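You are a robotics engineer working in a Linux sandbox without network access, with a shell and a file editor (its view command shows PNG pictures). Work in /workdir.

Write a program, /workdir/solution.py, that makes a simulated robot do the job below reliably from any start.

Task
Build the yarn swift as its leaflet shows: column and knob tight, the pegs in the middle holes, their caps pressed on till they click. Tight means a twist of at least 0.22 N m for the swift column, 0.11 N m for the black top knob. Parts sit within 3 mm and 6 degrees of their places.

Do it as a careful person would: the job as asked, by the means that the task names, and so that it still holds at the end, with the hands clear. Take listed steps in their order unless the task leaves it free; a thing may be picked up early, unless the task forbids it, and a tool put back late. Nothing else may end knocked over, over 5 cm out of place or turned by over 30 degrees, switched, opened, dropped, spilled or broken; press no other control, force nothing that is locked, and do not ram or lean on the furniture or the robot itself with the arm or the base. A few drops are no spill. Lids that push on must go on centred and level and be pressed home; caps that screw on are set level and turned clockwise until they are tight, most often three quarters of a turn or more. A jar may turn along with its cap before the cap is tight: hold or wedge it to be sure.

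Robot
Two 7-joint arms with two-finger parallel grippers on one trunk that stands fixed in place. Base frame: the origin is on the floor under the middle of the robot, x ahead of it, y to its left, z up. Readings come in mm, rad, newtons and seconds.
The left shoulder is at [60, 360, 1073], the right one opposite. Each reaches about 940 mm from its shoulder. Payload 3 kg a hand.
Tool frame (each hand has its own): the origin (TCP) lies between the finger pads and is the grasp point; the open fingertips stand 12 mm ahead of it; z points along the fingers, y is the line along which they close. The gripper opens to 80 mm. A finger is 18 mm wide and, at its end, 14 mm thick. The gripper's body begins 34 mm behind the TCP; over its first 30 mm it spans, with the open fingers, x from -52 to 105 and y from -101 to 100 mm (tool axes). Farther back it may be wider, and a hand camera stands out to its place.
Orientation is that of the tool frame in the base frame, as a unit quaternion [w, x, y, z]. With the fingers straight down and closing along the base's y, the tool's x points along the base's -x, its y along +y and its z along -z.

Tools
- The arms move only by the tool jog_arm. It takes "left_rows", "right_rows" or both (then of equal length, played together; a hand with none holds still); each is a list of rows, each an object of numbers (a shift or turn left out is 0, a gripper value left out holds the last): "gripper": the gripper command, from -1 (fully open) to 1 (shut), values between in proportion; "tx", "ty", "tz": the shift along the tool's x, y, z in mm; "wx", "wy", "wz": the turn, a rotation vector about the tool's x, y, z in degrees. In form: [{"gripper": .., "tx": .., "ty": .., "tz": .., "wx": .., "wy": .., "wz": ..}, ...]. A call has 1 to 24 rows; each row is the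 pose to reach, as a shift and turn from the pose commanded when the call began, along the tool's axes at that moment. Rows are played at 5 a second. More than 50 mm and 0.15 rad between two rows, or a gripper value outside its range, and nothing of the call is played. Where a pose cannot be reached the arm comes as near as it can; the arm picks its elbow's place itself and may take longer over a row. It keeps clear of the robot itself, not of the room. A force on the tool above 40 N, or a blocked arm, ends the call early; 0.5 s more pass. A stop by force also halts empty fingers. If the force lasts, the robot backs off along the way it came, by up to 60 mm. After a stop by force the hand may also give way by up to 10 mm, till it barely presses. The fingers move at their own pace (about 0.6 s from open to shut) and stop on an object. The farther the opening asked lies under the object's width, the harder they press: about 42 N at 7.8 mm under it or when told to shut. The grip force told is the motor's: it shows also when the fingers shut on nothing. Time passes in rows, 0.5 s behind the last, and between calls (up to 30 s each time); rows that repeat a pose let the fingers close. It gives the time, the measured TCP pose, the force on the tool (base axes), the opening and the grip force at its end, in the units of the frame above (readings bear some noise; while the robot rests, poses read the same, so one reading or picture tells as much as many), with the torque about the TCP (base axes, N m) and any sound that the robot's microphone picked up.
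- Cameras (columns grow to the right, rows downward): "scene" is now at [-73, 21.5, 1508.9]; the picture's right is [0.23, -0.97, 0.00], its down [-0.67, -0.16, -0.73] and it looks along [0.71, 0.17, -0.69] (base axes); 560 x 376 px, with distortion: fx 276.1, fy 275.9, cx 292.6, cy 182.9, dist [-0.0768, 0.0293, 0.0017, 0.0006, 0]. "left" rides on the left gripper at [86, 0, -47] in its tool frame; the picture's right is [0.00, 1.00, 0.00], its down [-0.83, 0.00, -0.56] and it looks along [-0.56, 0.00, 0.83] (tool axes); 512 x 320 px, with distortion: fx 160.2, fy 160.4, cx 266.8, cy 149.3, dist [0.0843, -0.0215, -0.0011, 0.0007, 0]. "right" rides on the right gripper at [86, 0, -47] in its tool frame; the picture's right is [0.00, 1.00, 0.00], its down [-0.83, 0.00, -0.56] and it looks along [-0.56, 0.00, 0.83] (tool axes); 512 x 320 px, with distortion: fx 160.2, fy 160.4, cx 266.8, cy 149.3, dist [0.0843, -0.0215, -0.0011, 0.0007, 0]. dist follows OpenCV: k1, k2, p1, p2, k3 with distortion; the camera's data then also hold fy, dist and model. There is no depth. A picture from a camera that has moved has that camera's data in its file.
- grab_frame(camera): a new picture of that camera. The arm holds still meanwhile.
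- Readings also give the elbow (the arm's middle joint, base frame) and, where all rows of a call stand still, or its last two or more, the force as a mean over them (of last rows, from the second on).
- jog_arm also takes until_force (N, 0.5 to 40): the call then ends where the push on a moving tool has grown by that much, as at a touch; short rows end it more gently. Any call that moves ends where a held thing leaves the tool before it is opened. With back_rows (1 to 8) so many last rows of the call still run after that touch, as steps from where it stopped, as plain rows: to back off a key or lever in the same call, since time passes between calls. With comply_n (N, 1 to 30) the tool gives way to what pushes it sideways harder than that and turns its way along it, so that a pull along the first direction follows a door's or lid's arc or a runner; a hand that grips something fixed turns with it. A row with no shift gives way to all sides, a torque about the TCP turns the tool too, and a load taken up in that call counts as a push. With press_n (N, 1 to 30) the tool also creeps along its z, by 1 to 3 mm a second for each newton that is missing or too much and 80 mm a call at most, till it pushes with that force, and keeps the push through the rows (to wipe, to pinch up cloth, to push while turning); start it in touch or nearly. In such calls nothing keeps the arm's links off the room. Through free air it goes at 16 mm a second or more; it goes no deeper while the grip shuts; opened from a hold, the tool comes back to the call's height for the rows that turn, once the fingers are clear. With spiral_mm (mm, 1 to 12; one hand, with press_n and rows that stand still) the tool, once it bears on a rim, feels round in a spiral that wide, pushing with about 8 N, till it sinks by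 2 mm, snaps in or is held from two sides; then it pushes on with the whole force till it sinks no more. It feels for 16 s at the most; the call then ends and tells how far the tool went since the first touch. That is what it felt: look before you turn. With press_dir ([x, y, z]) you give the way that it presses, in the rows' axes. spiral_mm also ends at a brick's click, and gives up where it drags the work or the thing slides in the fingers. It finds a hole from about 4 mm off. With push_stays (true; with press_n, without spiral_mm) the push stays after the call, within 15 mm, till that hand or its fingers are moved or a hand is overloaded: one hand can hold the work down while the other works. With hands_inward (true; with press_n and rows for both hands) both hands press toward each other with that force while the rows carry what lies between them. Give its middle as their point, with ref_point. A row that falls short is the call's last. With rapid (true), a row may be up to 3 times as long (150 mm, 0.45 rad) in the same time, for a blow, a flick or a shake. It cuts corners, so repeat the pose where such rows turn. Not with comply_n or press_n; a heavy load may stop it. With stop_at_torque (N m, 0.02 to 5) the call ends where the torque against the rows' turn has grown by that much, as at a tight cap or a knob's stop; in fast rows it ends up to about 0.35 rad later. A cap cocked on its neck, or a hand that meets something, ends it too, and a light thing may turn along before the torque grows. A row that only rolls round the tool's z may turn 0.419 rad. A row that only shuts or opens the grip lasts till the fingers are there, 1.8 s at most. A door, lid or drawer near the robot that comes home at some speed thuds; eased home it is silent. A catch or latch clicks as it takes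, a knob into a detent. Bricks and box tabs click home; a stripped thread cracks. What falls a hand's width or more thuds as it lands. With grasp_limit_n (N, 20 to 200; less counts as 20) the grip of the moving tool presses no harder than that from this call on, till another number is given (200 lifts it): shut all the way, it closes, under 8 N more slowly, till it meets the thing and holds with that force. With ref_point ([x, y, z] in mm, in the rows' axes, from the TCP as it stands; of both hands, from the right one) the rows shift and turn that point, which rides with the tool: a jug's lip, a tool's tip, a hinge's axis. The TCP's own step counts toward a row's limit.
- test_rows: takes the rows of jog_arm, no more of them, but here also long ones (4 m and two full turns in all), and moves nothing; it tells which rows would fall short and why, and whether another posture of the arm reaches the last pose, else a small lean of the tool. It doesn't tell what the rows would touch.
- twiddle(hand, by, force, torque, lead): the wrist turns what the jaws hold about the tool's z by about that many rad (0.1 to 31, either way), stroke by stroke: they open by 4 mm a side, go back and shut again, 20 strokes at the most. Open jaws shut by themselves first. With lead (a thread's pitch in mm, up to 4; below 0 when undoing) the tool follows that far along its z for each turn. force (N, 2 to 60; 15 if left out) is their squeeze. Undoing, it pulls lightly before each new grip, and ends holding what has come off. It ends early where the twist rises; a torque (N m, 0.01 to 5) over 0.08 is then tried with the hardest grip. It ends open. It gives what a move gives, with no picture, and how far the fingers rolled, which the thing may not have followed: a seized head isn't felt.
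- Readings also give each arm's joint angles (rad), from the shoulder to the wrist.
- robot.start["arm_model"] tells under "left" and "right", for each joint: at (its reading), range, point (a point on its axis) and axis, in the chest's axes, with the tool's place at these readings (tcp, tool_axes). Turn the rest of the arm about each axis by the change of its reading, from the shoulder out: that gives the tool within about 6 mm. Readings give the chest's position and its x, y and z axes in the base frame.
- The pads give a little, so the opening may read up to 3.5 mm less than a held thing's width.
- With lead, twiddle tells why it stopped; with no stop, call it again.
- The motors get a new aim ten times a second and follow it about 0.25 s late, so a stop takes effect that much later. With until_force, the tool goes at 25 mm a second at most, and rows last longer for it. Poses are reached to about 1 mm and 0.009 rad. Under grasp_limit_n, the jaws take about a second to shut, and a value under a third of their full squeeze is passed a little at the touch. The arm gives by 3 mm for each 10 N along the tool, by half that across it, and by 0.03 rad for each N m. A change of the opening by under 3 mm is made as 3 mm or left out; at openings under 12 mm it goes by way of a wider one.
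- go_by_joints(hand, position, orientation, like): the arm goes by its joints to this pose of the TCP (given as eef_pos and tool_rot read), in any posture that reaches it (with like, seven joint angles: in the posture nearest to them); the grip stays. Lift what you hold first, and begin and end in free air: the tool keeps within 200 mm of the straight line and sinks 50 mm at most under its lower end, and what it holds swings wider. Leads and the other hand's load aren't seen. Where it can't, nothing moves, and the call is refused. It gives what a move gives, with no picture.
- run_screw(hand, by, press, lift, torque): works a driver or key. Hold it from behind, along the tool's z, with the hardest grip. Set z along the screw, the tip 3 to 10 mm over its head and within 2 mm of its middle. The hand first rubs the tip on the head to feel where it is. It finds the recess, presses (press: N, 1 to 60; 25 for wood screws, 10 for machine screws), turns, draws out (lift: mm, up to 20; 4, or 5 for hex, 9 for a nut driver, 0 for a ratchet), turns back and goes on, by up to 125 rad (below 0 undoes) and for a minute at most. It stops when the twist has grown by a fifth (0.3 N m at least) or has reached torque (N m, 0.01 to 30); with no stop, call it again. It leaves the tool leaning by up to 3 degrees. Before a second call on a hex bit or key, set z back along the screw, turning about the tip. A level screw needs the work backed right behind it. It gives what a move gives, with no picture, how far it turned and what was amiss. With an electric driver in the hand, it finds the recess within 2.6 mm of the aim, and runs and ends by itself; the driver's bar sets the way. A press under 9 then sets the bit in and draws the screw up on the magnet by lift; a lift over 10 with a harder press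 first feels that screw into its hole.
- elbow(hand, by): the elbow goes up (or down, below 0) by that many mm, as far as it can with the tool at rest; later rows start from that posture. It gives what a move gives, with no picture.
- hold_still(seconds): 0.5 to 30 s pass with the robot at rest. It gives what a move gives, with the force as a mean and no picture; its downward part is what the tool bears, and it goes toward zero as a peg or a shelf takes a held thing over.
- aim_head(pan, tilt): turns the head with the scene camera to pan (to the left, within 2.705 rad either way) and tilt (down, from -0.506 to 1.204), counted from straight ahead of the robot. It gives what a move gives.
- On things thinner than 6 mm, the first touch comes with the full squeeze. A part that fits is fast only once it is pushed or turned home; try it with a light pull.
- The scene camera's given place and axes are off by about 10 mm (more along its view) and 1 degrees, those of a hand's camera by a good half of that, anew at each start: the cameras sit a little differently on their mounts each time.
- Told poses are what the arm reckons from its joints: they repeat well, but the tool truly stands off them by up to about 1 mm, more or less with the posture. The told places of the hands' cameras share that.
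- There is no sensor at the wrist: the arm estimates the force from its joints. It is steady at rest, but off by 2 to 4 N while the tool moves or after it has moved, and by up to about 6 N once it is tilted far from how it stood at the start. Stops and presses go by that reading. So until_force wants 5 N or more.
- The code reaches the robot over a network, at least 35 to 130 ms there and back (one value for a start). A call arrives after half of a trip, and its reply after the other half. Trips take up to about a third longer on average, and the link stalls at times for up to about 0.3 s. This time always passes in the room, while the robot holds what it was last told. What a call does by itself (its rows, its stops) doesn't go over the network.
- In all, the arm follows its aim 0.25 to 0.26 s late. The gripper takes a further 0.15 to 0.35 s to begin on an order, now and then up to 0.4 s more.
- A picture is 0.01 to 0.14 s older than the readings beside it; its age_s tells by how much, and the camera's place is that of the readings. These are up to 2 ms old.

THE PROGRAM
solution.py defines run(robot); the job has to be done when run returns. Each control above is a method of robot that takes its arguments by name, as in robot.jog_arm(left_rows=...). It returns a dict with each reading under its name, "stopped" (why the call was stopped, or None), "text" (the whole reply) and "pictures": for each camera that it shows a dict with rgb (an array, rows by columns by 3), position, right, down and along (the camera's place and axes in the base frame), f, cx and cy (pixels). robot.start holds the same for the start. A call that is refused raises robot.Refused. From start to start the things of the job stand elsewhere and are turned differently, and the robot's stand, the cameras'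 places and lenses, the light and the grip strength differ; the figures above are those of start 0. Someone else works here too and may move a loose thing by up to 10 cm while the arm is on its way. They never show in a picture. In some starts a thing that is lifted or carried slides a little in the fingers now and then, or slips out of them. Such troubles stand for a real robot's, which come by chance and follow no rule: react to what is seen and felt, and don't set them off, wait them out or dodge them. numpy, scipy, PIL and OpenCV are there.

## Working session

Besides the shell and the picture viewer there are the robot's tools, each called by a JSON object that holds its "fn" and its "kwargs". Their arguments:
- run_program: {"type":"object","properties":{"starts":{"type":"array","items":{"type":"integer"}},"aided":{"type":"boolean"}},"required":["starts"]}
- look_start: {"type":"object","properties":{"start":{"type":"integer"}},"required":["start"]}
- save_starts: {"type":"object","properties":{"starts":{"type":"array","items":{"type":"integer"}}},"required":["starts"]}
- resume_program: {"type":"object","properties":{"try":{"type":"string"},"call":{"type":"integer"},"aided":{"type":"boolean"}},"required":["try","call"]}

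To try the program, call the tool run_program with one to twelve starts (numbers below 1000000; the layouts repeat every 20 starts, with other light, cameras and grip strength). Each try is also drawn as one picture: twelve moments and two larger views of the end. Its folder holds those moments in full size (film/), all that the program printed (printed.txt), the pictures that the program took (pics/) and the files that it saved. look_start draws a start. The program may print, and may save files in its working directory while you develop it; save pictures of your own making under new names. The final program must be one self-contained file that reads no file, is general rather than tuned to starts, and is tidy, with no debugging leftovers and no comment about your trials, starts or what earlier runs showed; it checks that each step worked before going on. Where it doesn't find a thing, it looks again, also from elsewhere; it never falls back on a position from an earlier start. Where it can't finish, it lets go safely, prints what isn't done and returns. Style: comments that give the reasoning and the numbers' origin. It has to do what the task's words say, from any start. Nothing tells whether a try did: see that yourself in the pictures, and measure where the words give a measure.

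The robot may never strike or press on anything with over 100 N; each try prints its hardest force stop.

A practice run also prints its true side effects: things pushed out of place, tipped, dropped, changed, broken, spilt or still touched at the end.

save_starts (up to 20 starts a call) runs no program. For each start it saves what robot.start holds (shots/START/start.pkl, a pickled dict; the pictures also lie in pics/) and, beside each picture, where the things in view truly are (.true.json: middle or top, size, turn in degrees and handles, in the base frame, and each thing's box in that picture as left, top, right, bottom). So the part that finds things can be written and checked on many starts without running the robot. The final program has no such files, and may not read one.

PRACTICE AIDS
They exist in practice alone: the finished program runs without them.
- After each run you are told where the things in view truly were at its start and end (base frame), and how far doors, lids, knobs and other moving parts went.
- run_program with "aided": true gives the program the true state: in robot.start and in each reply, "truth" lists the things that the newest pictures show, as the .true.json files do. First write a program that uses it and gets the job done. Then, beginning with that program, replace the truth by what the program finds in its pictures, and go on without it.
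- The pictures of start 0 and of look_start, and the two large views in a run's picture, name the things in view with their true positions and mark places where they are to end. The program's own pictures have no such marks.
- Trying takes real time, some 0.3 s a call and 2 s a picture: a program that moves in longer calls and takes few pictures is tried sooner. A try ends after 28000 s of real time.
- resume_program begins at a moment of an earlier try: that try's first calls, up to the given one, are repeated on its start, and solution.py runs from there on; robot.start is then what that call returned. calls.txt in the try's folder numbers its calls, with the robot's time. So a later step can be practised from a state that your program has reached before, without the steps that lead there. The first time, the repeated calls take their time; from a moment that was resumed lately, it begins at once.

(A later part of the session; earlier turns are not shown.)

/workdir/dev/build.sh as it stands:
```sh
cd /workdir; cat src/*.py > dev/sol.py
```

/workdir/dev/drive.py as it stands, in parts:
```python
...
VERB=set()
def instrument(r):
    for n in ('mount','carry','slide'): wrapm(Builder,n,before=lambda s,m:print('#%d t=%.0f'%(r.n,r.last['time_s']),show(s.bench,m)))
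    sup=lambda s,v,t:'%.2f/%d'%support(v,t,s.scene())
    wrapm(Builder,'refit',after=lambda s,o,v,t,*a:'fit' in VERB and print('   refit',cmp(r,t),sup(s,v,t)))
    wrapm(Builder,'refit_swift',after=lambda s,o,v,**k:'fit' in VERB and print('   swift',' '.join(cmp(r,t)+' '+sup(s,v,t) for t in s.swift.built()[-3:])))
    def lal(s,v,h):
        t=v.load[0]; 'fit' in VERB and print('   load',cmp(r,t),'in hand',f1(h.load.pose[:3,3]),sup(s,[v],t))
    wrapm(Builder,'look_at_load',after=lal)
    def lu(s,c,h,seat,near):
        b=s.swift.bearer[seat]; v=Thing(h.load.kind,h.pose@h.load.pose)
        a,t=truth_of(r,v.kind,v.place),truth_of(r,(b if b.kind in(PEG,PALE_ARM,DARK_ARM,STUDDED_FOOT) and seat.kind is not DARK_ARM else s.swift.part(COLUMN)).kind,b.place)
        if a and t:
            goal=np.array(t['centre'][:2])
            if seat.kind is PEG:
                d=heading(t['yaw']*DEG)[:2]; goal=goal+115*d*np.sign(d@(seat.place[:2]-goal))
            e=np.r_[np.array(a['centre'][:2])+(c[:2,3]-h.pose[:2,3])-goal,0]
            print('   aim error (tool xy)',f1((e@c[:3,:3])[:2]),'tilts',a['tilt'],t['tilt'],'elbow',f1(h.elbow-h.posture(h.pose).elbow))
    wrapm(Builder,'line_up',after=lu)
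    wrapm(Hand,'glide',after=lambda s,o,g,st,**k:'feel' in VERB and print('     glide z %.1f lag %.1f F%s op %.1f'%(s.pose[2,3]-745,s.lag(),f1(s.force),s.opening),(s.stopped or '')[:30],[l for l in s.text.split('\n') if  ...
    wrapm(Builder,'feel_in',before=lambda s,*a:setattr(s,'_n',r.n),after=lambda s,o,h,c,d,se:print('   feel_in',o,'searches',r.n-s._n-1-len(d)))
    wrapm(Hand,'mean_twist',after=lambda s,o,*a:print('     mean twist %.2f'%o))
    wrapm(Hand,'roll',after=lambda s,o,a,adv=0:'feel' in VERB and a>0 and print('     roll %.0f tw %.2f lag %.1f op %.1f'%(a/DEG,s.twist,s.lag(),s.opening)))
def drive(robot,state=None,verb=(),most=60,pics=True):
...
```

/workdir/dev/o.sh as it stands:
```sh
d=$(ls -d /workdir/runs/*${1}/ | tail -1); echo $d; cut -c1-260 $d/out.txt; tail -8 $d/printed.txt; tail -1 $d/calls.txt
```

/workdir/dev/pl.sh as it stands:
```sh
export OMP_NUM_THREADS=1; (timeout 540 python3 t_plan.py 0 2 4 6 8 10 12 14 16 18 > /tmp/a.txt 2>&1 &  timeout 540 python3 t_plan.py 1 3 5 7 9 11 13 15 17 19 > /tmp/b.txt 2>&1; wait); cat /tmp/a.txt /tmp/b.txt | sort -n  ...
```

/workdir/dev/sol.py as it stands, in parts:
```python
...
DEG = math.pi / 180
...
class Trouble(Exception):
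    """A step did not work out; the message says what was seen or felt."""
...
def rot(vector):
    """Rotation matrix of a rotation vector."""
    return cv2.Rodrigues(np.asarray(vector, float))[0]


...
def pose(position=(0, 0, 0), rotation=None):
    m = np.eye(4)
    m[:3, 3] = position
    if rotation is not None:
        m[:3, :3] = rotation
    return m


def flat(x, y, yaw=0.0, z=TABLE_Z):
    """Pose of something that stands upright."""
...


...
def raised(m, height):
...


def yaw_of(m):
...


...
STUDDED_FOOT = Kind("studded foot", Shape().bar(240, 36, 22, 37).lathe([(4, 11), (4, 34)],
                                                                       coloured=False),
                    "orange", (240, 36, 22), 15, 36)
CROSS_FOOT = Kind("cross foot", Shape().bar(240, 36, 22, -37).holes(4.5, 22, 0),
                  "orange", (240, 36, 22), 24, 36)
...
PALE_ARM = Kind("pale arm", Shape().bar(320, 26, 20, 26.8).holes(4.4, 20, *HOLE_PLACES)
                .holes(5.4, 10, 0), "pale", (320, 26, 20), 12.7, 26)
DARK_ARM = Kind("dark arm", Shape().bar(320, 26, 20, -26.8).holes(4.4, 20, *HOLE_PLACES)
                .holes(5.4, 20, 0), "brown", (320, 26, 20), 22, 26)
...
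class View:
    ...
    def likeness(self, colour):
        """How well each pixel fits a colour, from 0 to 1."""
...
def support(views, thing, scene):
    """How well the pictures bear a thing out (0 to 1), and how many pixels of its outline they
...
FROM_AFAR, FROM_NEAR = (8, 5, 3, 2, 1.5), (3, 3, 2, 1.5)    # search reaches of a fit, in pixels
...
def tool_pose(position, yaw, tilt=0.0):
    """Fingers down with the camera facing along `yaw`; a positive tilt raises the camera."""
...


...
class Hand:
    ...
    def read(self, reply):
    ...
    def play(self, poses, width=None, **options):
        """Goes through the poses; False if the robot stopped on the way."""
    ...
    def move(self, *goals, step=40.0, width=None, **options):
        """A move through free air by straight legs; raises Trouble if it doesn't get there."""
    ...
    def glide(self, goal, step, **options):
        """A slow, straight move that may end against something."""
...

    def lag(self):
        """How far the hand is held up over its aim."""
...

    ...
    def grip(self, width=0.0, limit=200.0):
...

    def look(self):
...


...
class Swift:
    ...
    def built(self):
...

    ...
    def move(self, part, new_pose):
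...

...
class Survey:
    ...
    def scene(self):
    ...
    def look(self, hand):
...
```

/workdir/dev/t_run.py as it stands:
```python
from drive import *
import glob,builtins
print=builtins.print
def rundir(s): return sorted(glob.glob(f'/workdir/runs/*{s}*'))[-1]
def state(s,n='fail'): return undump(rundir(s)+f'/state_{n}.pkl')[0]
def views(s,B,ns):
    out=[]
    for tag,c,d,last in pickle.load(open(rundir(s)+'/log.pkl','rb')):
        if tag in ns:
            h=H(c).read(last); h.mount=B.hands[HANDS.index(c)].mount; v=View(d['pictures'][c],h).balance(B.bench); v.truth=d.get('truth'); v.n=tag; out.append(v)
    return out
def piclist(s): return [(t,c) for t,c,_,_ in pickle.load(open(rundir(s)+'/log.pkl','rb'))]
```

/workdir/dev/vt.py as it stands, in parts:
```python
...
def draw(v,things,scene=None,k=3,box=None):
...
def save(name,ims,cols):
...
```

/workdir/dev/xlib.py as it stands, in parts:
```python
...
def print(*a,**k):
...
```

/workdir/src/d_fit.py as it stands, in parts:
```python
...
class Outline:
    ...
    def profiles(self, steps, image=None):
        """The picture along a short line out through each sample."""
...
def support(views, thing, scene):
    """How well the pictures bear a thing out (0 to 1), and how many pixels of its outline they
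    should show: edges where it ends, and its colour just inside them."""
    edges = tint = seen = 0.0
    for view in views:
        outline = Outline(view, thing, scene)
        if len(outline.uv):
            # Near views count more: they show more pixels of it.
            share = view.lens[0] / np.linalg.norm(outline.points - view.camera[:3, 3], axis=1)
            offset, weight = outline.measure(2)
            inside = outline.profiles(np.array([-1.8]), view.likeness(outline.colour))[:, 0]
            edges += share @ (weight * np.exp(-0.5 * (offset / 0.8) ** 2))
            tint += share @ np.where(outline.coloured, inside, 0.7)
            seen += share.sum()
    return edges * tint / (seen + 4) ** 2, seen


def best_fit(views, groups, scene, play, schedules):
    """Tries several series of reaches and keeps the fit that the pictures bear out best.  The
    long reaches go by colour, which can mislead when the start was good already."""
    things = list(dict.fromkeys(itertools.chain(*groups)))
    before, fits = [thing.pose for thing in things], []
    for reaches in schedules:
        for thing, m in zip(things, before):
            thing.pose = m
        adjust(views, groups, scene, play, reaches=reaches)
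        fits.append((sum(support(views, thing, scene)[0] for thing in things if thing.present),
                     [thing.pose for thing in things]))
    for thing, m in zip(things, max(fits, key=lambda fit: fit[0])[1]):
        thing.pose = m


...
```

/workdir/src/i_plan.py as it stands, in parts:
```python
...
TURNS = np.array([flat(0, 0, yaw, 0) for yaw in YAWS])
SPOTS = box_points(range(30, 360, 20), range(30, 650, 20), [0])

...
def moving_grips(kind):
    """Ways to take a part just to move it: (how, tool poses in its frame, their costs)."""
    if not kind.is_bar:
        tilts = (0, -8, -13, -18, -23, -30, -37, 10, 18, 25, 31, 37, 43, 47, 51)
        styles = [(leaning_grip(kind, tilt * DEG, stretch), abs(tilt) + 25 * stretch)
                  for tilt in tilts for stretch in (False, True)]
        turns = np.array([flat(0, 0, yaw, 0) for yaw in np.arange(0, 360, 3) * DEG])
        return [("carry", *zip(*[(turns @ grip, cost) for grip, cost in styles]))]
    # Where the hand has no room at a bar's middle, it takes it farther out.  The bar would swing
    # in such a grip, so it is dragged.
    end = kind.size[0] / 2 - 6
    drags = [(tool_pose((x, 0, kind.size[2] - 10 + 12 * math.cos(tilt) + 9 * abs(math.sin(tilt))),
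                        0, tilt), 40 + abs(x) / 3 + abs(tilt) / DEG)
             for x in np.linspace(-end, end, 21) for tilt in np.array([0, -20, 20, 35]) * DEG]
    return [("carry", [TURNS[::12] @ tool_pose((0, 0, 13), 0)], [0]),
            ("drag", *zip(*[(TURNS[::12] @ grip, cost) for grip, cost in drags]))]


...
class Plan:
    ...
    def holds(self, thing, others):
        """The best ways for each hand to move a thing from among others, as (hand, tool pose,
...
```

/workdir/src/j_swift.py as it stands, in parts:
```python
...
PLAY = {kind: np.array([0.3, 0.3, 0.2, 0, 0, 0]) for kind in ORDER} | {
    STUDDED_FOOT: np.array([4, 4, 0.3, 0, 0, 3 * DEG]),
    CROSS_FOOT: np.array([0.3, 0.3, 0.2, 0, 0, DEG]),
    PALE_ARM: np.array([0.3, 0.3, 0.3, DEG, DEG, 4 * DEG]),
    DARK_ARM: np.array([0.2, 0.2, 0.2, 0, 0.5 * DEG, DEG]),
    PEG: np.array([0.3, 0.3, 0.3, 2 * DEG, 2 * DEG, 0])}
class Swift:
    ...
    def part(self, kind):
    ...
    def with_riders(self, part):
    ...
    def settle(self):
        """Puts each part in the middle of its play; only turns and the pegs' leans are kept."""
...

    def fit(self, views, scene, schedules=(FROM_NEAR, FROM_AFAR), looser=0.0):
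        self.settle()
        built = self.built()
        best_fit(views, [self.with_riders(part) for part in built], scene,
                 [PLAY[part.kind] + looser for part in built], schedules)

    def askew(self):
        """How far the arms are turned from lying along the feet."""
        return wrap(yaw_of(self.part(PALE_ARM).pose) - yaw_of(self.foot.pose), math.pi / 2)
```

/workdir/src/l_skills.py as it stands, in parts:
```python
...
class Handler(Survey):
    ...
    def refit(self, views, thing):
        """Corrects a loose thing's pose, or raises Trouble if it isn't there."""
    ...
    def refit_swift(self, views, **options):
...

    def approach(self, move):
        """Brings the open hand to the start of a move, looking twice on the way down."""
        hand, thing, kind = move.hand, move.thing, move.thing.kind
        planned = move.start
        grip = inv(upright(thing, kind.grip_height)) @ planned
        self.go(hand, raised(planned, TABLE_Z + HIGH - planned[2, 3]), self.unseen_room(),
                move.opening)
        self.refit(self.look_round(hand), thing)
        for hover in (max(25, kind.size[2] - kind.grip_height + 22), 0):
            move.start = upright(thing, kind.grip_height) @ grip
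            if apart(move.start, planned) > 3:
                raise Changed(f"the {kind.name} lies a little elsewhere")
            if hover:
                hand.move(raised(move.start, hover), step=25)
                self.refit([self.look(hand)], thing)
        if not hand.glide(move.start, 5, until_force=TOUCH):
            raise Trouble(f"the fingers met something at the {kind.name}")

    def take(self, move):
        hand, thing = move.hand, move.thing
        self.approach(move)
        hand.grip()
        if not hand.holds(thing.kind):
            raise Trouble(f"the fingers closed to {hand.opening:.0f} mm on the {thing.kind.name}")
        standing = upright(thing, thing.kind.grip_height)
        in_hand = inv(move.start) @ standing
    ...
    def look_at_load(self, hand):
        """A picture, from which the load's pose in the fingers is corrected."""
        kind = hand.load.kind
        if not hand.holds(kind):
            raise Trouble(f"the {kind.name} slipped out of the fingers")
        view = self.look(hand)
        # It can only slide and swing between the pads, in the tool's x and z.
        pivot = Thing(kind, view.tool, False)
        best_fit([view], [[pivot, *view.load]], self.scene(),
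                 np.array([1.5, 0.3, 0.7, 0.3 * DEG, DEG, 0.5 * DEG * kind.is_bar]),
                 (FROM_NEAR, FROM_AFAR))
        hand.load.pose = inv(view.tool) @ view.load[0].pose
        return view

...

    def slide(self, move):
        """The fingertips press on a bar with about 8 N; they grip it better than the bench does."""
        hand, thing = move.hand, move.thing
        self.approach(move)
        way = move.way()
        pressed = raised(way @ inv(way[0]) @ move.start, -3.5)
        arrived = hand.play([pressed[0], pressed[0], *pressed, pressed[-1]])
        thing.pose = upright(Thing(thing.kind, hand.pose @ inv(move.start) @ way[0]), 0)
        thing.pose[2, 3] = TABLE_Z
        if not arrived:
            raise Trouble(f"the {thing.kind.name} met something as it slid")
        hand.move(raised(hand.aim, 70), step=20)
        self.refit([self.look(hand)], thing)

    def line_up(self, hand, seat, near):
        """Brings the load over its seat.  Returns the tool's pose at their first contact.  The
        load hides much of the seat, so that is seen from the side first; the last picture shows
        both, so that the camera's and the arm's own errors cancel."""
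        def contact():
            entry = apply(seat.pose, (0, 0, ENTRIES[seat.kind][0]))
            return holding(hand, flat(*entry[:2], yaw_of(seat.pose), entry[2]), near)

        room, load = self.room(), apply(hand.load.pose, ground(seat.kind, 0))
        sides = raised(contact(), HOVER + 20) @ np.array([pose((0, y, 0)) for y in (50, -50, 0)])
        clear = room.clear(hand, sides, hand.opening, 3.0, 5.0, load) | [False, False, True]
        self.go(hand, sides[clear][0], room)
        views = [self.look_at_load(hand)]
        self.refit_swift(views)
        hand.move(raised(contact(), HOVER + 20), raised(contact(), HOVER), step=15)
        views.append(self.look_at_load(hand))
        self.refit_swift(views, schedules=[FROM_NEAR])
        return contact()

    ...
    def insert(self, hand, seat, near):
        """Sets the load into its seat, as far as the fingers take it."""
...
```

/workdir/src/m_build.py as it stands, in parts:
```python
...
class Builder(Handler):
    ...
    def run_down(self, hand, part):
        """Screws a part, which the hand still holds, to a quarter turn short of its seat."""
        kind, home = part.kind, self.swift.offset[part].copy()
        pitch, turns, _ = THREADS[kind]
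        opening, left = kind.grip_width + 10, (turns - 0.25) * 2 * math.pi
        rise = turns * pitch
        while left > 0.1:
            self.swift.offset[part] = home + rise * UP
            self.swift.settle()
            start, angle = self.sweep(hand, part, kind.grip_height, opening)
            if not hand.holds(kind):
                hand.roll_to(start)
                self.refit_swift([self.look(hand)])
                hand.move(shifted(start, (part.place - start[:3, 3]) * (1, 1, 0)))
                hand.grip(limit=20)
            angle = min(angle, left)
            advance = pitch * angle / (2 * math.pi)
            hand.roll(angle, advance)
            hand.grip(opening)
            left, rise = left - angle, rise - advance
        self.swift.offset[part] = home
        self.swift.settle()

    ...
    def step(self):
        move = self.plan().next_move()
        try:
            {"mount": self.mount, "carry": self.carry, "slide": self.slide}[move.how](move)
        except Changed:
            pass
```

```bash
cd /workdir && python3 - <<'E'
p='src/i_plan.py'; s=open(p).read()
old=s[s.index("    # Where the hand has no room at a bar's middle"):s.index('    return [("carry", [TURNS[::12] @ tool_pose((0, 0, 13)')]
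new='''    # Where the hand has no room at a bar's middle, it takes it farther out or leaning, with the
    # fingertips 10 under its top.  The bar would swing in such a grip, so it is dragged.
    end, drags = kind.size[0] / 2 - 6, []
    for x, (tilt, roll) in itertools.product(np.linspace(-end, end, 21), DRAG_LEANS):
        tips = tool_pose((x, 0, kind.size[2] - 10 + 9 * abs(math.sin(tilt * DEG))), 0, tilt * DEG)
        drags.append((tips @ pose(rotation=rot((roll * DEG, 0, 0))) @ pose((0, 0, -12)),
                      40 + abs(x) / 3 + abs(tilt) + 5 * abs(roll)))
'''
s=s.replace(old,new)
s=s.replace("SPOTS = box","DRAG_LEANS = ((0, 0), (-20, 0), (20, 0), (35, 0), (0, 12), (0, -12))    # tilt and roll in degrees\nSPOTS = box")
open(p,'w').write(s)
E
sh dev/build.sh; cd dev; export OMP_NUM_THREADS=1; python3 t_hold.py | grep "("; (timeout 250 python3 t_dbg.py 0 2 4 6 8 10 12 14 16 18 >/tmp/a.txt & timeout 250 python3 t_dbg.py 1 3 5 7 9 11 13 15 17 19 >/tmp/b.txt; wait); cat /tmp/a.txt /tmp/b.txt | sort -n | sed 's/ carry / /g; s/ t0 / /g'
```

```text
0 green(330,189):alone carry x0 t47
1 green(384,89):alone carry x0 t37
5 dark (275,625): tight drag x-123 t12  black(380,111):alone tight carry x7 t23  green(329,285):alone carry x0 t18
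9 green(414,70): tight carry x-6 t47
11 colum(442,92): tight carry x7 t37
12 green(330,240):alone carry x0 t18
16 cross(219,179): tight drag x79 t0
0 10s site 150,300,165 [l colum t8 284,344>270,350][l black t13 288,249>50,430][l drag studd 204,363>190,370][l drag cross 143,180>150,230][r green t31 301,76>130,30]LL[l green t47 330,189>30,30]LLL[l drag dark  t20 220,625>250,590]LLLLLLLLRLL STUCK []
1 9s site 150,340,90 [r colum t13 328,101>290,50][l drag dark  185,625>250,590][r black t25 278,269>210,50][r green t47 384,89>30,30]L STUCK ['cross159,179']
2 8s site 180,420,15 [l cross 140,287>149,250][l colum t23 310,243>109,50][r black t37 346,70>30,490][r green t13 292,36>30,190][l green t8 212,178>190,190]LLLL STUCK ['pale 188,639', 'dark 222,586']
3 9s site 180,340,0 [r colum t37 396,68>270,230][l brass 78,288>50,230][l black t8 315,283>50,470][r green 154,267>30,170]L[l colum 270,230>270,410][l drag cross 193,173>210,250]LLLL[l drag dark  180,599>250,590]LLLLLLLLLRL STUCK []
4 2s site 209,379,45 [l drag cross 158,226>210,270][l pale  200,524>49,369][l dark  200,584>170,570][l brass t8 216,644>230,630][l green t13 326,205>270,210]LLLLLLLLLLLLLLRL STUCK []
5 11s site 135,340,30 [l drag cross 161,235>170,250][l pale  200,525>170,530][l brass 122,467>70,590]LL[l green t47 329,285>290,470]R[r black t23 380,111>310,90]LL[l drag dark  t12 275,625>270,570]LLRLLRRRRRL STUCK []
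6 6s site 120,380,135 [l brass 58,275>270,110][l green 52,353>30,190][l drag cross 186,171>210,210][r green t8 353,29>230,50]LL[l drag pale  200,525>170,510]LLLLLLLLLLLRLL STUCK []
7 9s site 180,340,165 [l brass 72,439>70,470][r black t51 420,96>270,90][l green t8 319,174>290,150]LLLLL[l drag dark  284,604>290,590]LLLLLLLLLRL STUCK []
8 16s site 134,420,165 [r colum t37 426,97>310,50][l white 103,359>30,310][l brass 49,357>30,230][r green 73,259>90,50]L STUCK ['cross212,194', 'pale 198,537', 'dark 204,620']
9 6s site 135,320,15 [l white t8 310,387>270,410][l drag dark  189,597>250,590][l green 80,238>50,170][r green t47 414,70>290,50][r green t8 343,46>50,50]L[l colum 232,268>190,410][r drag cross 223,186>210,250]LLLLLLRLLRRRLRL STUCK []
10 7s site 120,380,135 [l brass 126,450>30,630][r black t18 364,50>230,30][l green 257,334>270,350]L[l drag cross t12 151,182>210,230]LRLL[l drag dark  210,598>230,570]LLRLLLLLLRL STUCK []
11 14s site 120,360,45 [r colum t37 442,92>310,90][l drag pale  184,522>170,510][l green 179,310>289,250]L[r green 289,250>330,30][l drag cross 187,187>210,250]LLLL STUCK ['dark 189,608']
12 43s site 135,420,0 [r green t8 331,98>50,250]L[l green 50,250>210,270][r black 246,243>270,90][r green t13 330,240>50,250] STUCK ['cross145,176', 'pale 199,524', 'dark 191,589']
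13 3s site 150,380,15 [l brass 90,235>50,210][r green t18 380,50>290,50][r green t8 327,91>70,70]LLRLL[l drag dark  197,603>190,570]LLRLLLLLRRL STUCK []
14 1s site 180,300,60 [l drag studd 225,213>210,270][l drag dark  284,612>290,590][l brass 75,435>110,450][r green t10 328,67>50,450]LLLLLLLRLLLLLLRL STUCK []
15 8s site 150,300,15 [r colum t8 315,150>250,70][l white 125,390>70,430][l drag dark  178,601>170,570][l black t10 272,243>270,430]L[r drag cross t12 151,173>150,230]LRLLLLLLLLRLRRR STUCK []
16 5s site 150,320,45 [l brass 111,345>110,470][r black t13 336,117>310,50][r green 55,309>50,50][r green t25 388,77>170,470]L[r drag cross t20 219,179>210,230]LRLL[l drag dark  207,594>250,590]LLRLLRRRRLL STUCK []
17 11s site 180,360,165 [l colum t8 308,269>270,270][l drag pale  200,525>170,550][l brass 78,338>50,490][r black t37 393,66>50,50][l green 256,454>30,270][r green t8 329,44>130,50]L[l colum 270,270>270,410][l drag cross 231,177>210,250]LLLL[l drag dark  182,613>250,590]LLLLLLLLRLL STUCK []
18 7s site 135,360,105 [l drag cross t20 194,188>210,210][r colum t37 414,92>270,110][l brass 7,418>50,210][l black 256,311>250,470][r green 228,27>70,50]LLRLL[l drag dark  188,606>250,590]LLLLLLRLRRL STUCK []
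19 1s site 135,340,150 [l drag cross 185,205>130,230][r colum t51 440,76>270,50][l pale  198,524>190,530][l drag dark  301,613>310,610][l brass 94,418>90,510][r green 33,345>50,70]LLLLLLLRLLLLLLLL STUCK []
```

```bash
cd /workdir && python3 - <<'E'
p='src/l_skills.py'; s=open(p).read()
old=s[s.index("    def slide(self, move):"):s.index("    def line_up(")]
new='''    def drag(self, move):
        hand, thing = move.hand, move.thing
        self.grasp(move)
        way = move.way()
        tools = raised(way @ inv(way[0]) @ move.start, 0.7)
        arrived = hand.play([*tools, tools[-1]])
        now = raised(hand.pose @ inv(move.start) @ way[0], -0.7)
        thing.pose = flat(*now[:2, 3], yaw_of(now))
        hand.grip(move.opening)
        if not arrived:
            raise Trouble(f"the {thing.kind.name} met something as it was dragged")
        hand.move(raised(hand.aim, 70), step=20)
        self.refit([self.look(hand)], thing)

'''
s=s.replace(old,new)
s=s.replace('''    def approach(self, move):
        """Brings the open hand to the start of a move, looking twice on the way down."""''','''    def grasp(self, move):
        """Takes hold of the part of a move, looking twice on the way down."""''')
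s=s.replace('''at the {kind.name}")

    def take(self, move):
        hand, thing = move.hand, move.thing
        self.approach(move)
        hand.grip()
        if not hand.holds(thing.kind):
            raise Trouble(f"the fingers closed to {hand.opening:.0f} mm on the {thing.kind.name}")
''','''at the {kind.name}")
        hand.grip()
        if not hand.holds(kind):
            raise Trouble(f"the fingers closed to {hand.opening:.0f} mm on the {kind.name}")

    def take(self, move):
        hand, thing = move.hand, move.thing
        self.grasp(move)
''')
s=s.replace("np.array([1.5, 0.3, 0.7, 0.3 * DEG, DEG, 0.5 * DEG * kind.is_bar])","np.array([1.5, 0.3, 0.15, 0.2 * DEG, 0.5 * DEG, 0.5 * DEG * kind.is_bar])")
open(p,'w').write(s)
p='src/m_build.py'; s=open(p).read()
s=s.replace('"slide": self.slide','"drag": self.drag')
open(p,'w').write(s)
p='dev/drive.py'; s=open(p).read()
s=s.replace("'carry','slide'","'carry','drag'").replace("most=60","most=32")
s=s.replace("'feel' in VERB and print('     glide","'feel' in VERB and (s.load or s.opening<18 or s.lag()>1) and print('     glide")
open(p,'w').write(s)
E
sh dev/build.sh; cd dev; nohup sh pl.sh > /tmp/pl.txt 2>&1 &
```

```text
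(no output)
```

{"fn": "run_program", "kwargs": {"starts": [154], "aided": true}}

```text
start 154: the program ran to its end; ended at 305 s after 173 calls; force stops 0; side effects: none; picture: runs/029_start154/film.png
truly, at the start (base frame, mm): studded swift foot middle [740.0, 38.0, 762.0], turned 159.0 degrees; cross foot middle [563.0, 99.0, 756.0], turned 96.0 degrees; white bearing ring middle [784.0, 264.0, 748.0], turned 57.0 degrees; brass washer middle [590.0, 260.0, 747.0], turned 78.0 degrees; pale swift arm middle [707.0, 343.0, 755.0], turned 1.0 degrees; dark swift arm middle [799.0, 437.0, 755.0], turned -175.0 degrees; skein peg middle [582.0, -57.0, 791.0], turned -90.0 degrees; skein peg middle [624.0, -57.0, 791.0], turned -90.0 degrees; skein peg middle [666.0, -57.0, 791.0], turned -90.0 degrees; skein peg middle [708.0, -57.0, 791.0], turned -90.0 degrees; swift column middle [818.0, 134.0, 785.0], turned -105.0 degrees; black top knob middle [729.0, -135.0, 757.0], turned 91.0 degrees; green peg cap middle [569.0, -120.0, 754.0], turned 160.0 degrees; green peg cap middle [640.0, -139.0, 754.0], turned 4.0 degrees; green peg cap middle [843.0, -108.0, 754.0], turned 130.0 degrees; green peg cap middle [777.0, -88.0, 754.0], turned 61.0 degrees
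truly, at the end (base frame, mm): studded swift foot middle [694.0, 124.0, 762.0], turned -156.0 degrees; cross foot middle [694.0, 125.0, 756.0], turned -65.0 degrees; white bearing ring middle [784.0, 264.0, 748.0], turned 57.0 degrees; brass washer middle [625.0, 275.0, 747.0], turned 78.0 degrees; pale swift arm middle [707.0, 343.0, 755.0], turned 1.0 degrees; dark swift arm middle [785.0, 415.0, 755.0], turned -175.0 degrees; skein peg middle [582.0, -57.0, 791.0], turned -90.0 degrees; skein peg middle [624.0, -57.0, 791.0], turned -90.0 degrees; skein peg middle [666.0, -57.0, 791.0], turned -90.0 degrees; skein peg middle [708.0, -57.0, 791.0], turned -90.0 degrees; swift column middle [694.0, 124.0, 809.0], turned -29.0 degrees; black top knob middle [729.0, -135.0, 757.0], turned 91.0 degrees; green peg cap middle [569.0, -120.0, 754.0], turned 160.0 degrees; green peg cap middle [640.0, -139.0, 754.0], turned 4.0 degrees; green peg cap middle [566.0, 275.0, 754.0], turned 167.0 degrees; green peg cap middle [777.0, -88.0, 754.0], turned 61.0 degrees
```

```bash
cd /workdir && sh dev/o.sh | tail -150 | cut -c1-200
```

```text
/workdir/runs/029_start154/
prepared cpu 37 17 things; site [180.0 300.0 60.0]
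#33 t=65 l drag studded foot t0 224,213>210,289
   refit studd d[0.1 -0.0 0.0] y0.2 0.61/108
   refit studd d[0.2 0.1 0.0] y0.1 0.61/148
   refit studd d[0.7 -0.8 0.0] y0.3 0.64/126
#45 t=115 l drag dark arm t0 282,611>270,590
   refit dark  d[0.0 -0.4 0.0] y0.2 0.69/126
   refit dark  d[0.1 -0.3 0.0] y0.2 0.73/135
   refit dark  d[0.6 -0.3 0.0] y-0.2 0.73/144
#56 t=132 l carry brass washer t0 74,434>110,449
   refit brass d[0.7 0.1 0.0] 0.65/38
   refit brass d[-0.2 0.0 0.0] 0.59/64
   load brass d[0.4 -1.2 0.7] t0/1 in hand [4.0 0.1 12.3] 0.57/49
     glide z 12.3 lag 0.5 F[-0.8 -0.5 1.4] op 22.0  
   refit brass d[-0.3 -0.3 0.0] 0.57/60
#71 t=149 r carry green cap t10 327,66>49,449
   refit green d[0.3 -0.5 0.0] 0.48/34
   refit green d[0.1 -0.6 0.0] 0.43/61
   load green d[0.8 0.3 -0.1] in hand [-1.6 0.0 13.3] 0.50/48
     glide z 13.5 lag 0.6 F[2.6 1.9 2.7] op 22.4  
   refit green d[-0.1 -0.2 0.0] 0.58/61
#88 t=178 l mount studded foot t0 209,289>180,299
   refit studd d[0.2 -0.5 0.0] y0.3 0.69/107
   refit studd d[0.9 -0.3 0.0] y0.3 0.56/166
   load studd d[-0.1 -0.8 0.6] y-0.5 in hand [-0.1 -0.1 15.0] 0.58/156
     glide z 15.1 lag 0.6 F[0.0 0.7 -0.2] op 35.3  
   swift studd d[0.1 0.4 0.2] y-0.0 0.64/162
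#105 t=206 l mount cross foot t0 47,273>180,300
   refit cross d[-0.1 -0.9 0.0] y0.4 0.72/78
   refit cross d[-0.1 -0.3 0.0] y0.5 0.74/118
   load cross d[-0.0 0.6 0.8] y-0.5 in hand [0.1 0.1 24.3] 0.69/113
   swift studd d[0.6 0.1 0.4] y-0.0 0.52/100
   load cross d[-0.6 0.5 1.1] y-0.1 in hand [0.1 0.1 24.2] 0.67/113
   swift studd d[0.5 0.2 0.6] y-0.0 0.54/183
   aim error (tool xy) [-1.1 0.3] tilts 0 0 elbow [35.2 108.8 -32.4]
     glide z 45.4 lag 0.1 F[1.5 0.1 -0.8] op 35.7  
     glide z 42.5 lag -0.3 F[1.9 -0.2 -1.1] op 35.7  
     glide z 39.5 lag -0.8 F[1.8 -0.7 -0.9] op 35.7  
   feel_in True searches 0
     glide z 35.2 lag -0.6 F[2.0 -0.9 -0.4] op 35.7  
     glide z 34.3 lag 3.2 F[-1.0 1.2 7.9] op 16.7  
   swift studd d[0.4 0.3 0.5] y0.0 0.52/123 cross d[-0.6 0.2 0.6] y-0.0 0.67/71
#129 t=238 l mount column t0 302,308>180,300
   refit colum d[-0.3 -0.6 0.0] 0.48/116
   refit colum d[-0.0 -0.5 0.0] 0.55/137
   load colum d[-0.3 -0.6 0.2] in hand [-0.4 0.0 57.4] 0.44/112
   swift studd d[0.2 0.3 0.1] y0.0 0.63/88 cross d[-0.3 0.5 0.1] y-0.1 0.48/68
   load colum d[0.2 0.1 0.4] in hand [-0.5 -0.0 57.3] 0.35/112
   swift studd d[-0.2 0.3 0.2] y0.0 0.65/143 cross d[-0.5 0.3 0.3] y-0.1 0.46/145
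   aim error (tool xy) [0.2 0.4] tilts 0 0 elbow [21.4 61.1 -9.1]
     glide z 89.2 lag 0.2 F[-0.7 0.5 1.0] op 9.1  
     glide z 86.5 lag 0.0 F[-0.1 0.0 0.3] op 9.1  
     glide z 84.3 lag 0.3 F[-0.1 0.1 1.5] op 9.1  
   feel_in True searches 0
     glide z 84.3 lag -0.2 F[-0.2 0.0 1.6] op 9.1  
     roll 270 tw -0.12 lag -0.3 op 9.1
   swift studd d[0.5 -0.9 0.1] y0.6 0.44/55 cross d[0.7 -0.5 0.1] y-0.3 0.41/84 colum d[0.3 -1.1 0.2] 0.42/161
     roll 270 tw -0.05 lag 0.1 op 9.1
   swift studd d[0.2 0.3 0.0] y0.0 0.49/64 cross d[0.3 -0.0 0.0] y-0.5 0.44/84 colum d[0.1 0.1 0.1] 0.42/153
     roll 270 tw -0.09 lag -0.1 op 9.1
   swift studd d[-0.4 -0.4 -0.1] y0.0 0.44/69 cross d[-0.2 -0.2 -0.2] y0.2 0.44/81 colum d[-0.5 -0.7 0.0] 0.42/161
     roll 270 tw 0.10 lag 0.4 op 9.1
#173 dir/dev/drive.py", line 77, in drive
    dump((B,r.n),'state_%d.pkl'%r.n); B.step()
                                      ~~~~~~^^
  File "/workdir/dev/sol.py", line 2023, in step
    {"mount": self.mount, "carry": self.carry, "drag": self.drag}[move.how](move)
    ~~~~~~~~~~~~~~~~~~~~~~~~~~~~~~~~~~~~~~~~~~~~~~~~~~~~~~~~~~~~~~~~~~~~~~~^^^^^^
  File "/workdir/dev/drive.py", line 40, in g
    out=f(s,*a,**k)
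  File "/workdir/dev/sol.py", line 2001, in mount
    self.run_down(hand, seat)
    ~~~~~~~~~~~~~^^^^^^^^^^^^
  File "/workdir/dev/sol.py", line 1917, in run_down
    self.refit_swift([self.look(hand)])
    ~~~~~~~~~~~~~~~~^^^^^^^^^^^^^^^^^^^
  File "/workdir/dev/drive.py", line 40, in g
    out=f(s,*a,**k)
  File "/workdir/dev/sol.py", line 1728, in refit_swift
    raise Trouble(f"the {part.kind.name} doesn't show on the swift")
sol.Trouble: the studded foot doesn't show on the swift

173 304.5 s grab_frame
```

```bash
cd /workdir/dev && python3 - <<'E'
from t_run import *
B=state(154); n=[t for t,c in piclist(154)][-2:]; V=views(154,B,n)
print([(t['name'],t['centre'],t['yaw'],t['foot_top_z']) for t in V[-1].truth[:6]]); print([(t.kind.name,t.place,yaw_of(t.pose)/DEG,support(V[-1:],t,B.scene())) for t in B.swift.built()])
save('a.png',[draw(v,B.swift.built(),k=2) for v in V],1)
E
```

```text
[('studded swift foot', [694.0, 124.0, 762.0], -156.0, [745.0, 779.0]), ('cross foot', [694.0, 125.0, 756.0], -65.0, [745.0, 767.0]), ('white bearing ring', [784.0, 264.0, 748.0], 57.0, [745.0, 751.0]), ('brass washer', [625.0, 275.0, 747.0], 78.0, [745.0, 749.0]), ('pale swift arm', [707.0, 343.0, 755.0], 1.0, [745.0, 765.0]), ('dark swift arm', [785.0, 415.0, 755.0], -175.0, [745.0, 765.0])]
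[('studded foot', array([693.96, 125.24, 745.29]), 41.52765590158152, (np.float64(0.043642480696051644), np.float64(71.40307893270635))), ('cross foot', array([693.92, 125.21, 745.28]), 131.8747928795727, (np.float64(0.018457159633662703), np.float64(81.54023736014778))), ('column', array([693.94, 125.27, 768.67]), 41.52765590158153, (np.float64(0.43513691080857064), np.float64(142.89405970246628)))]
```

View /workdir/view/a.png

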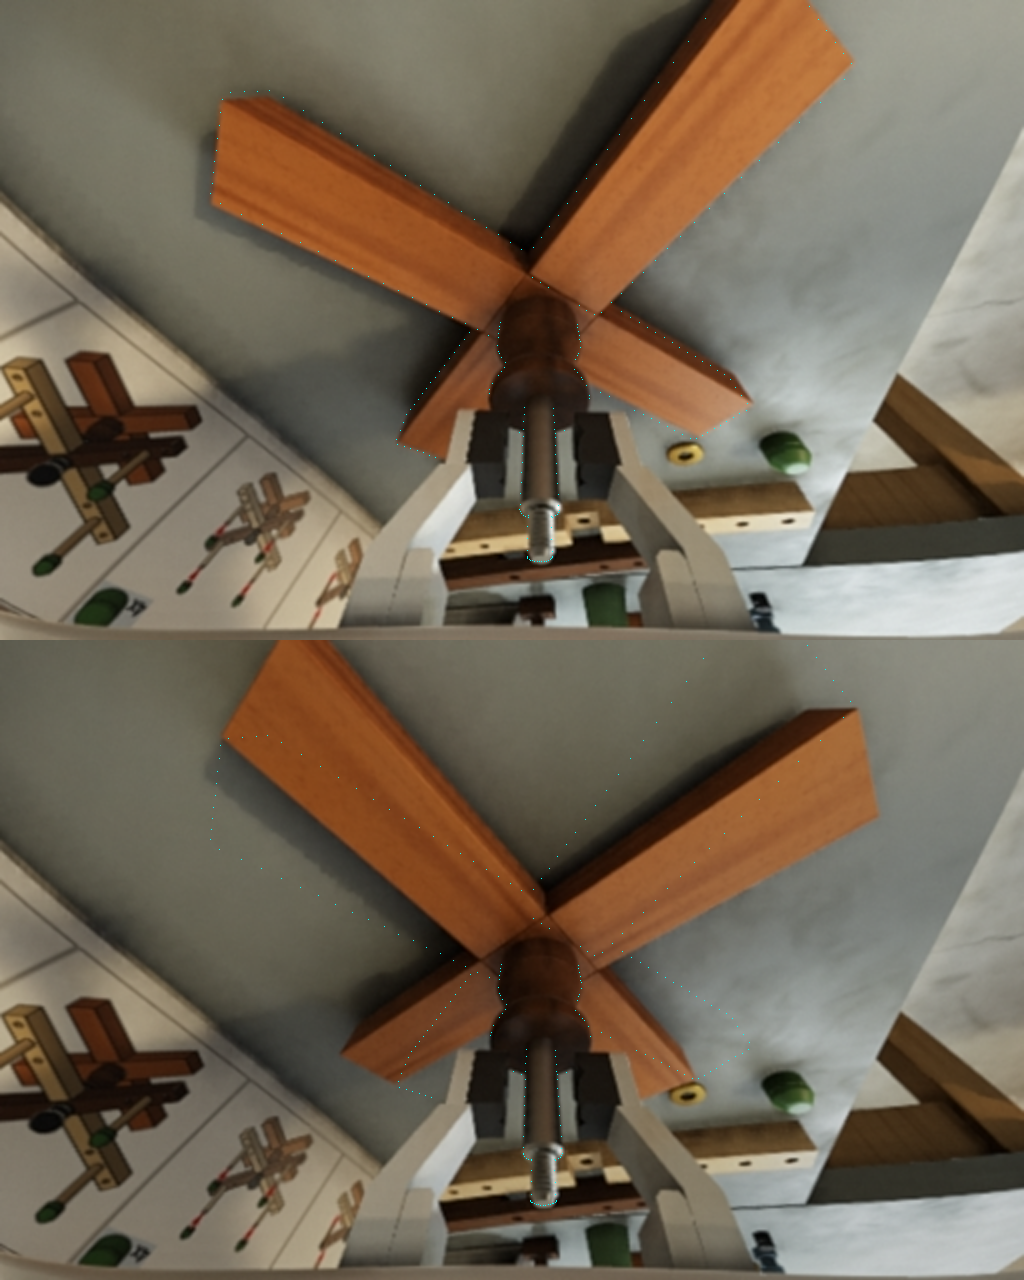

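```bash
cd /workdir && python3 - <<'E'
p='src/j_swift.py'; s=open(p).read()
old=s[s.index("    def fit(self"):s.index("    def askew(")]
new='''    def fit(self, views, scene, looser=0.0):
        """Corrects all poses.  If the feet or the arms don't fit, they have probably turned."""
        def fit_all():
            self.settle()
            best_fit(views, [self.with_riders(part) for part in self.built()], scene,
                     [PLAY[part.kind] + looser for part in self.built()], (FROM_NEAR, FROM_AFAR))

        fit_all()
        for kinds in ((STUDDED_FOOT, CROSS_FOOT), (PALE_ARM, DARK_ARM)):
            bars = [part for part in self.built() if part.kind in kinds]
            if bars and max(support(views, bar, scene)[0] for bar in bars) < 0.3:
                known, turns = bars[0].pose, np.arange(-60, 31, 2) * DEG
                scores = []
                for turn in turns:
                    self.move(bars[0], known @ flat(0, 0, turn, 0))
                    scores.append(sum(tint(views, bar, scene) for bar in bars))
                self.move(bars[0], known @ flat(0, 0, turns[np.argmax(scores)], 0))
                fit_all()

'''
s=s.replace(old,new)
open(p,'w').write(s)
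p='src/d_fit.py'; s=open(p).read()
s=s.replace('''def best_fit(''','''def tint(views, thing, scene):
    """How much of a thing's colour shows just inside its outline; a coarser test."""
    inside = [outline.profiles(np.array([-3.0]), outline.view.likeness(outline.colour))[:, 0]
              for outline in (Outline(view, thing, scene) for view in views) if len(outline.uv)]
    return np.concatenate([[0], *inside]).mean()


def best_fit(''')
s=s.replace("    edges = tint = seen = 0.0","    edges = colour = seen = 0.0").replace("            tint += share","            colour += share").replace("return edges * tint /","return edges * colour /")
open(p,'w').write(s)
p='src/l_skills.py'; s=open(p).read()
s=s.replace("self.refit_swift(views, schedules=[FROM_NEAR])","self.refit_swift(views)")
s=s.replace("np.array([1.5, 0.3, 0.15,","np.array([3, 0.3, 0.15,")
open(p,'w').write(s)
p='src/m_build.py'; s=open(p).read()
s=s.replace('''            hand.roll(angle, advance)
''','''            # A push of about 8 N keeps the feet from turning along.
            hand.glide(raised(hand.aim, -2.5), 2.5)
            hand.roll(angle, advance)
''')
open(p,'w').write(s)
E
sh dev/build.sh; cat > solution.py <<'E'
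import sys
sys.path.insert(0,'/workdir/dev')
from drive import drive
def run(robot): drive(robot,'/workdir/runs/029_start154/state_129.pkl',verb=('fit','feel'))
E
sed -n 128,130p runs/029_start154/calls.txt; cat /tmp/pl.txt
```

```text
128 238.0 s jog_arm
129 238.1 s grab_frame
130 239.6 s jog_arm
0 15s site 150,300,165 [l colum t8 284,344>270,350][l black t13 288,249>50,430][l drag studd 204,363>190,370][l drag cross 143,180>150,230][r green t31 301,76>130,30]LL[l green t47 330,189>30,30]LLL[l drag dark  t20 220,625>250,590]LLLLLLLLRLL
1 18s site 150,340,0 [r colum t13 328,101>290,50][l drag dark  185,625>250,590][r black t25 278,269>210,50][r green t47 384,89>30,30]L[l drag cross 159,179>170,250]LRLLLLRLLLLLLRL
2 101s site 180,400,165 [l cross 140,287>149,250][l colum t23 310,243>50,370][l brass 72,312>30,310][r black t47 346,70>90,30][r green t13 292,36>110,70][l green t8 212,178>190,190]LLLL[l drag dark  222,586>170,550][l drag dark  170,550>170,550][l dark  170,550>190,250][l drag pale  188,639>190,570]LLLLLLLRLRLL
3 32s site 135,340,150 [r colum t37 396,68>210,50][l brass 78,288>50,490][l drag cross 193,173>210,210][l black t31 315,283>310,390][r green 154,267>270,110]LLRLL[l drag dark  180,599>250,590]LLLLLLLLLRR
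4 8s site 209,379,45 [l drag cross 158,226>210,270][l pale  200,524>49,369][l dark  200,584>170,570][l brass t8 216,644>230,630][l green t13 326,205>270,210]LLLLLLLLLLLLLLRL
5 17s site 135,340,30 [l drag cross 161,235>170,250][l pale  200,525>170,530][l brass 122,467>70,590]LL[l green t47 329,285>290,470]R[r black t23 380,111>310,90]LL[l drag dark  t12 275,625>270,570]LLRLLRRRRRL
6 13s site 120,380,135 [l brass 58,275>270,110][l green 52,353>30,190][l drag cross 186,171>210,210][r green t8 353,29>230,50]LL[l drag pale  200,525>170,510]LLLLLLLLLLLRLL
7 17s site 180,340,165 [l brass 72,439>70,470][r black t51 420,96>270,90][l green t8 319,174>290,150]LLLLL[l drag dark  284,604>290,590]LLLLLLLLLRL
8 120s site 135,280,150 [r colum t37 426,97>350,70][l drag pale  198,537>170,510][l brass 49,357>50,510][r green 73,259>90,50][r green 283,293>290,70][l studd 220,363>50,270][l drag cross 212,194>210,290][l cross 210,290>250,310]LLRLL[l drag dark  204,620>169,490]LLLLLLLLRLL
9 13s site 135,320,15 [l white t8 310,387>270,410][l drag dark  189,597>250,590][l green 80,238>50,170][r green t47 414,70>290,50][r green t8 343,46>50,50]L[l colum 232,268>190,410][r drag cross 223,186>210,250]LLLLLLRLLRRRLRL
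10 13s site 120,380,135 [l brass 126,450>30,630][r black t18 364,50>230,30][l green 257,334>270,350]L[l drag cross t12 151,182>210,230]LRLL[l drag dark  210,598>230,570]LLRLLLLLLRL
11 51s site 120,360,135 [r drag cross 187,187>230,230][r colum t37 442,92>290,150][l drag pale  184,522>170,510][l green 179,310>70,190]LLLLL[l drag dark  t20 189,608>170,510]LLRLLLLLLLL
12 53s site 165,360,60 [l pale  199,524>170,510][l drag dark  191,589>170,570][r black 246,243>270,90][r green t18 330,240>310,50][r green t8 331,98>30,290]L[r drag cross 145,176>190,230]LRLLLLRLLRRRRRL
13 8s site 150,380,15 [l brass 90,235>50,210][r green t18 380,50>290,50][r green t8 327,91>70,70]LLRLL[l drag dark  197,603>190,570]LLRLLLLLRRL
14 7s site 180,300,60 [l drag studd 225,213>210,270][l drag dark  284,612>290,590][l brass 75,435>110,450][r green t10 328,67>50,450]LLLLLLLRLLLLLLRL
15 13s site 150,300,15 [r colum t8 315,150>250,70][l white 125,390>70,430][l drag dark  178,601>170,570][l black t10 272,243>270,430]L[r drag cross t12 151,173>150,230]LRLLLLLLLLRLRRR
16 10s site 150,320,45 [l brass 111,345>110,470][r black t13 336,117>310,50][r green 55,309>50,50][r green t25 388,77>170,470]L[r drag cross t20 219,179>210,230]LRLL[l drag dark  207,594>250,590]LLRLLRRRRLL
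17 65s site 180,360,165 [l colum t8 308,269>270,270][l drag pale  200,525>170,550][l brass 78,338>50,490][r black t37 393,66>50,50][l green 256,454>30,270][r green t8 329,44>130,50]L[l colum 270,270>270,410][l drag cross 231,177>210,250]LLLL[l drag dark  182,613>250,590]LLLLLLLLRLL
18 11s site 135,360,105 [l drag cross t20 194,188>210,210][r colum t37 414,92>270,110][l brass 7,418>50,210][l black 256,311>250,470][r green 228,27>70,50]LLRLL[l drag dark  188,606>250,590]LLLLLLRLRRL
19 7s site 135,340,150 [l drag cross 185,205>130,230][r colum t51 440,76>270,50][l pale  198,524>190,530][l drag dark  301,613>310,610][l brass 94,418>90,510][r green 33,345>50,70]LLLLLLLRLLLLLLLL
```

{"fn": "resume_program", "kwargs": {"try": "029_start154", "call": 129, "aided": true}}

```text
start 154: the program ran to its end; ended at 763 s after 461 calls; force stops 0; side effects: ys arm0 is still touched; ys arm1 is still touched; picture: runs/030_start154/film.png
truly, at the start (base frame, mm): studded swift foot middle [740.0, 38.0, 762.0], turned 159.0 degrees; cross foot middle [563.0, 99.0, 756.0], turned 96.0 degrees; white bearing ring middle [784.0, 264.0, 748.0], turned 57.0 degrees; brass washer middle [590.0, 260.0, 747.0], turned 78.0 degrees; pale swift arm middle [707.0, 343.0, 755.0], turned 1.0 degrees; dark swift arm middle [799.0, 437.0, 755.0], turned -175.0 degrees; skein peg middle [582.0, -57.0, 791.0], turned -90.0 degrees; skein peg middle [624.0, -57.0, 791.0], turned -90.0 degrees; skein peg middle [666.0, -57.0, 791.0], turned -90.0 degrees; skein peg middle [708.0, -57.0, 791.0], turned -90.0 degrees; swift column middle [818.0, 134.0, 785.0], turned -105.0 degrees; black top knob middle [729.0, -135.0, 757.0], turned 91.0 degrees; green peg cap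 middle [569.0, -120.0, 754.0], turned 160.0 degrees; green peg cap middle [640.0, -139.0, 754.0], turned 4.0 degrees; green peg cap middle [843.0, -108.0, 754.0], turned 130.0 degrees; green peg cap middle [777.0, -88.0, 754.0], turned 61.0 degrees
truly, at the end (base frame, mm): studded swift foot middle [700.0, 123.0, 762.0], turned 57.0 degrees; cross foot middle [699.0, 123.0, 756.0], turned 147.0 degrees; brass washer middle [625.0, 275.0, 747.0], turned 78.0 degrees; pale swift arm middle [699.0, 123.0, 823.0], turned -123.0 degrees; dark swift arm middle [700.0, 123.0, 830.0], turned 147.0 degrees; skein peg middle [582.0, -57.0, 791.0], turned -90.0 degrees; skein peg middle [624.0, -57.0, 791.0], turned -90.0 degrees; skein peg middle [666.0, -57.0, 791.0], turned -90.0 degrees; skein peg middle [708.0, -57.0, 791.0], turned -90.0 degrees; swift column middle [700.0, 123.0, 807.0], turned -54.0 degrees; black top knob middle [729.0, -135.0, 757.0], turned 91.0 degrees; green peg cap middle [569.0, -120.0, 754.0], turned 160.0 degrees; green peg cap middle [640.0, -139.0, 754.0], turned 4.0 degrees; green peg cap middle [566.0, 275.0, 754.0], turned 167.0 degrees; green peg cap middle [777.0, -88.0, 754.0], turned 61.0 degrees; peg block middle [645.0, -57.0, 754.0], turned -90.0 degrees
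```

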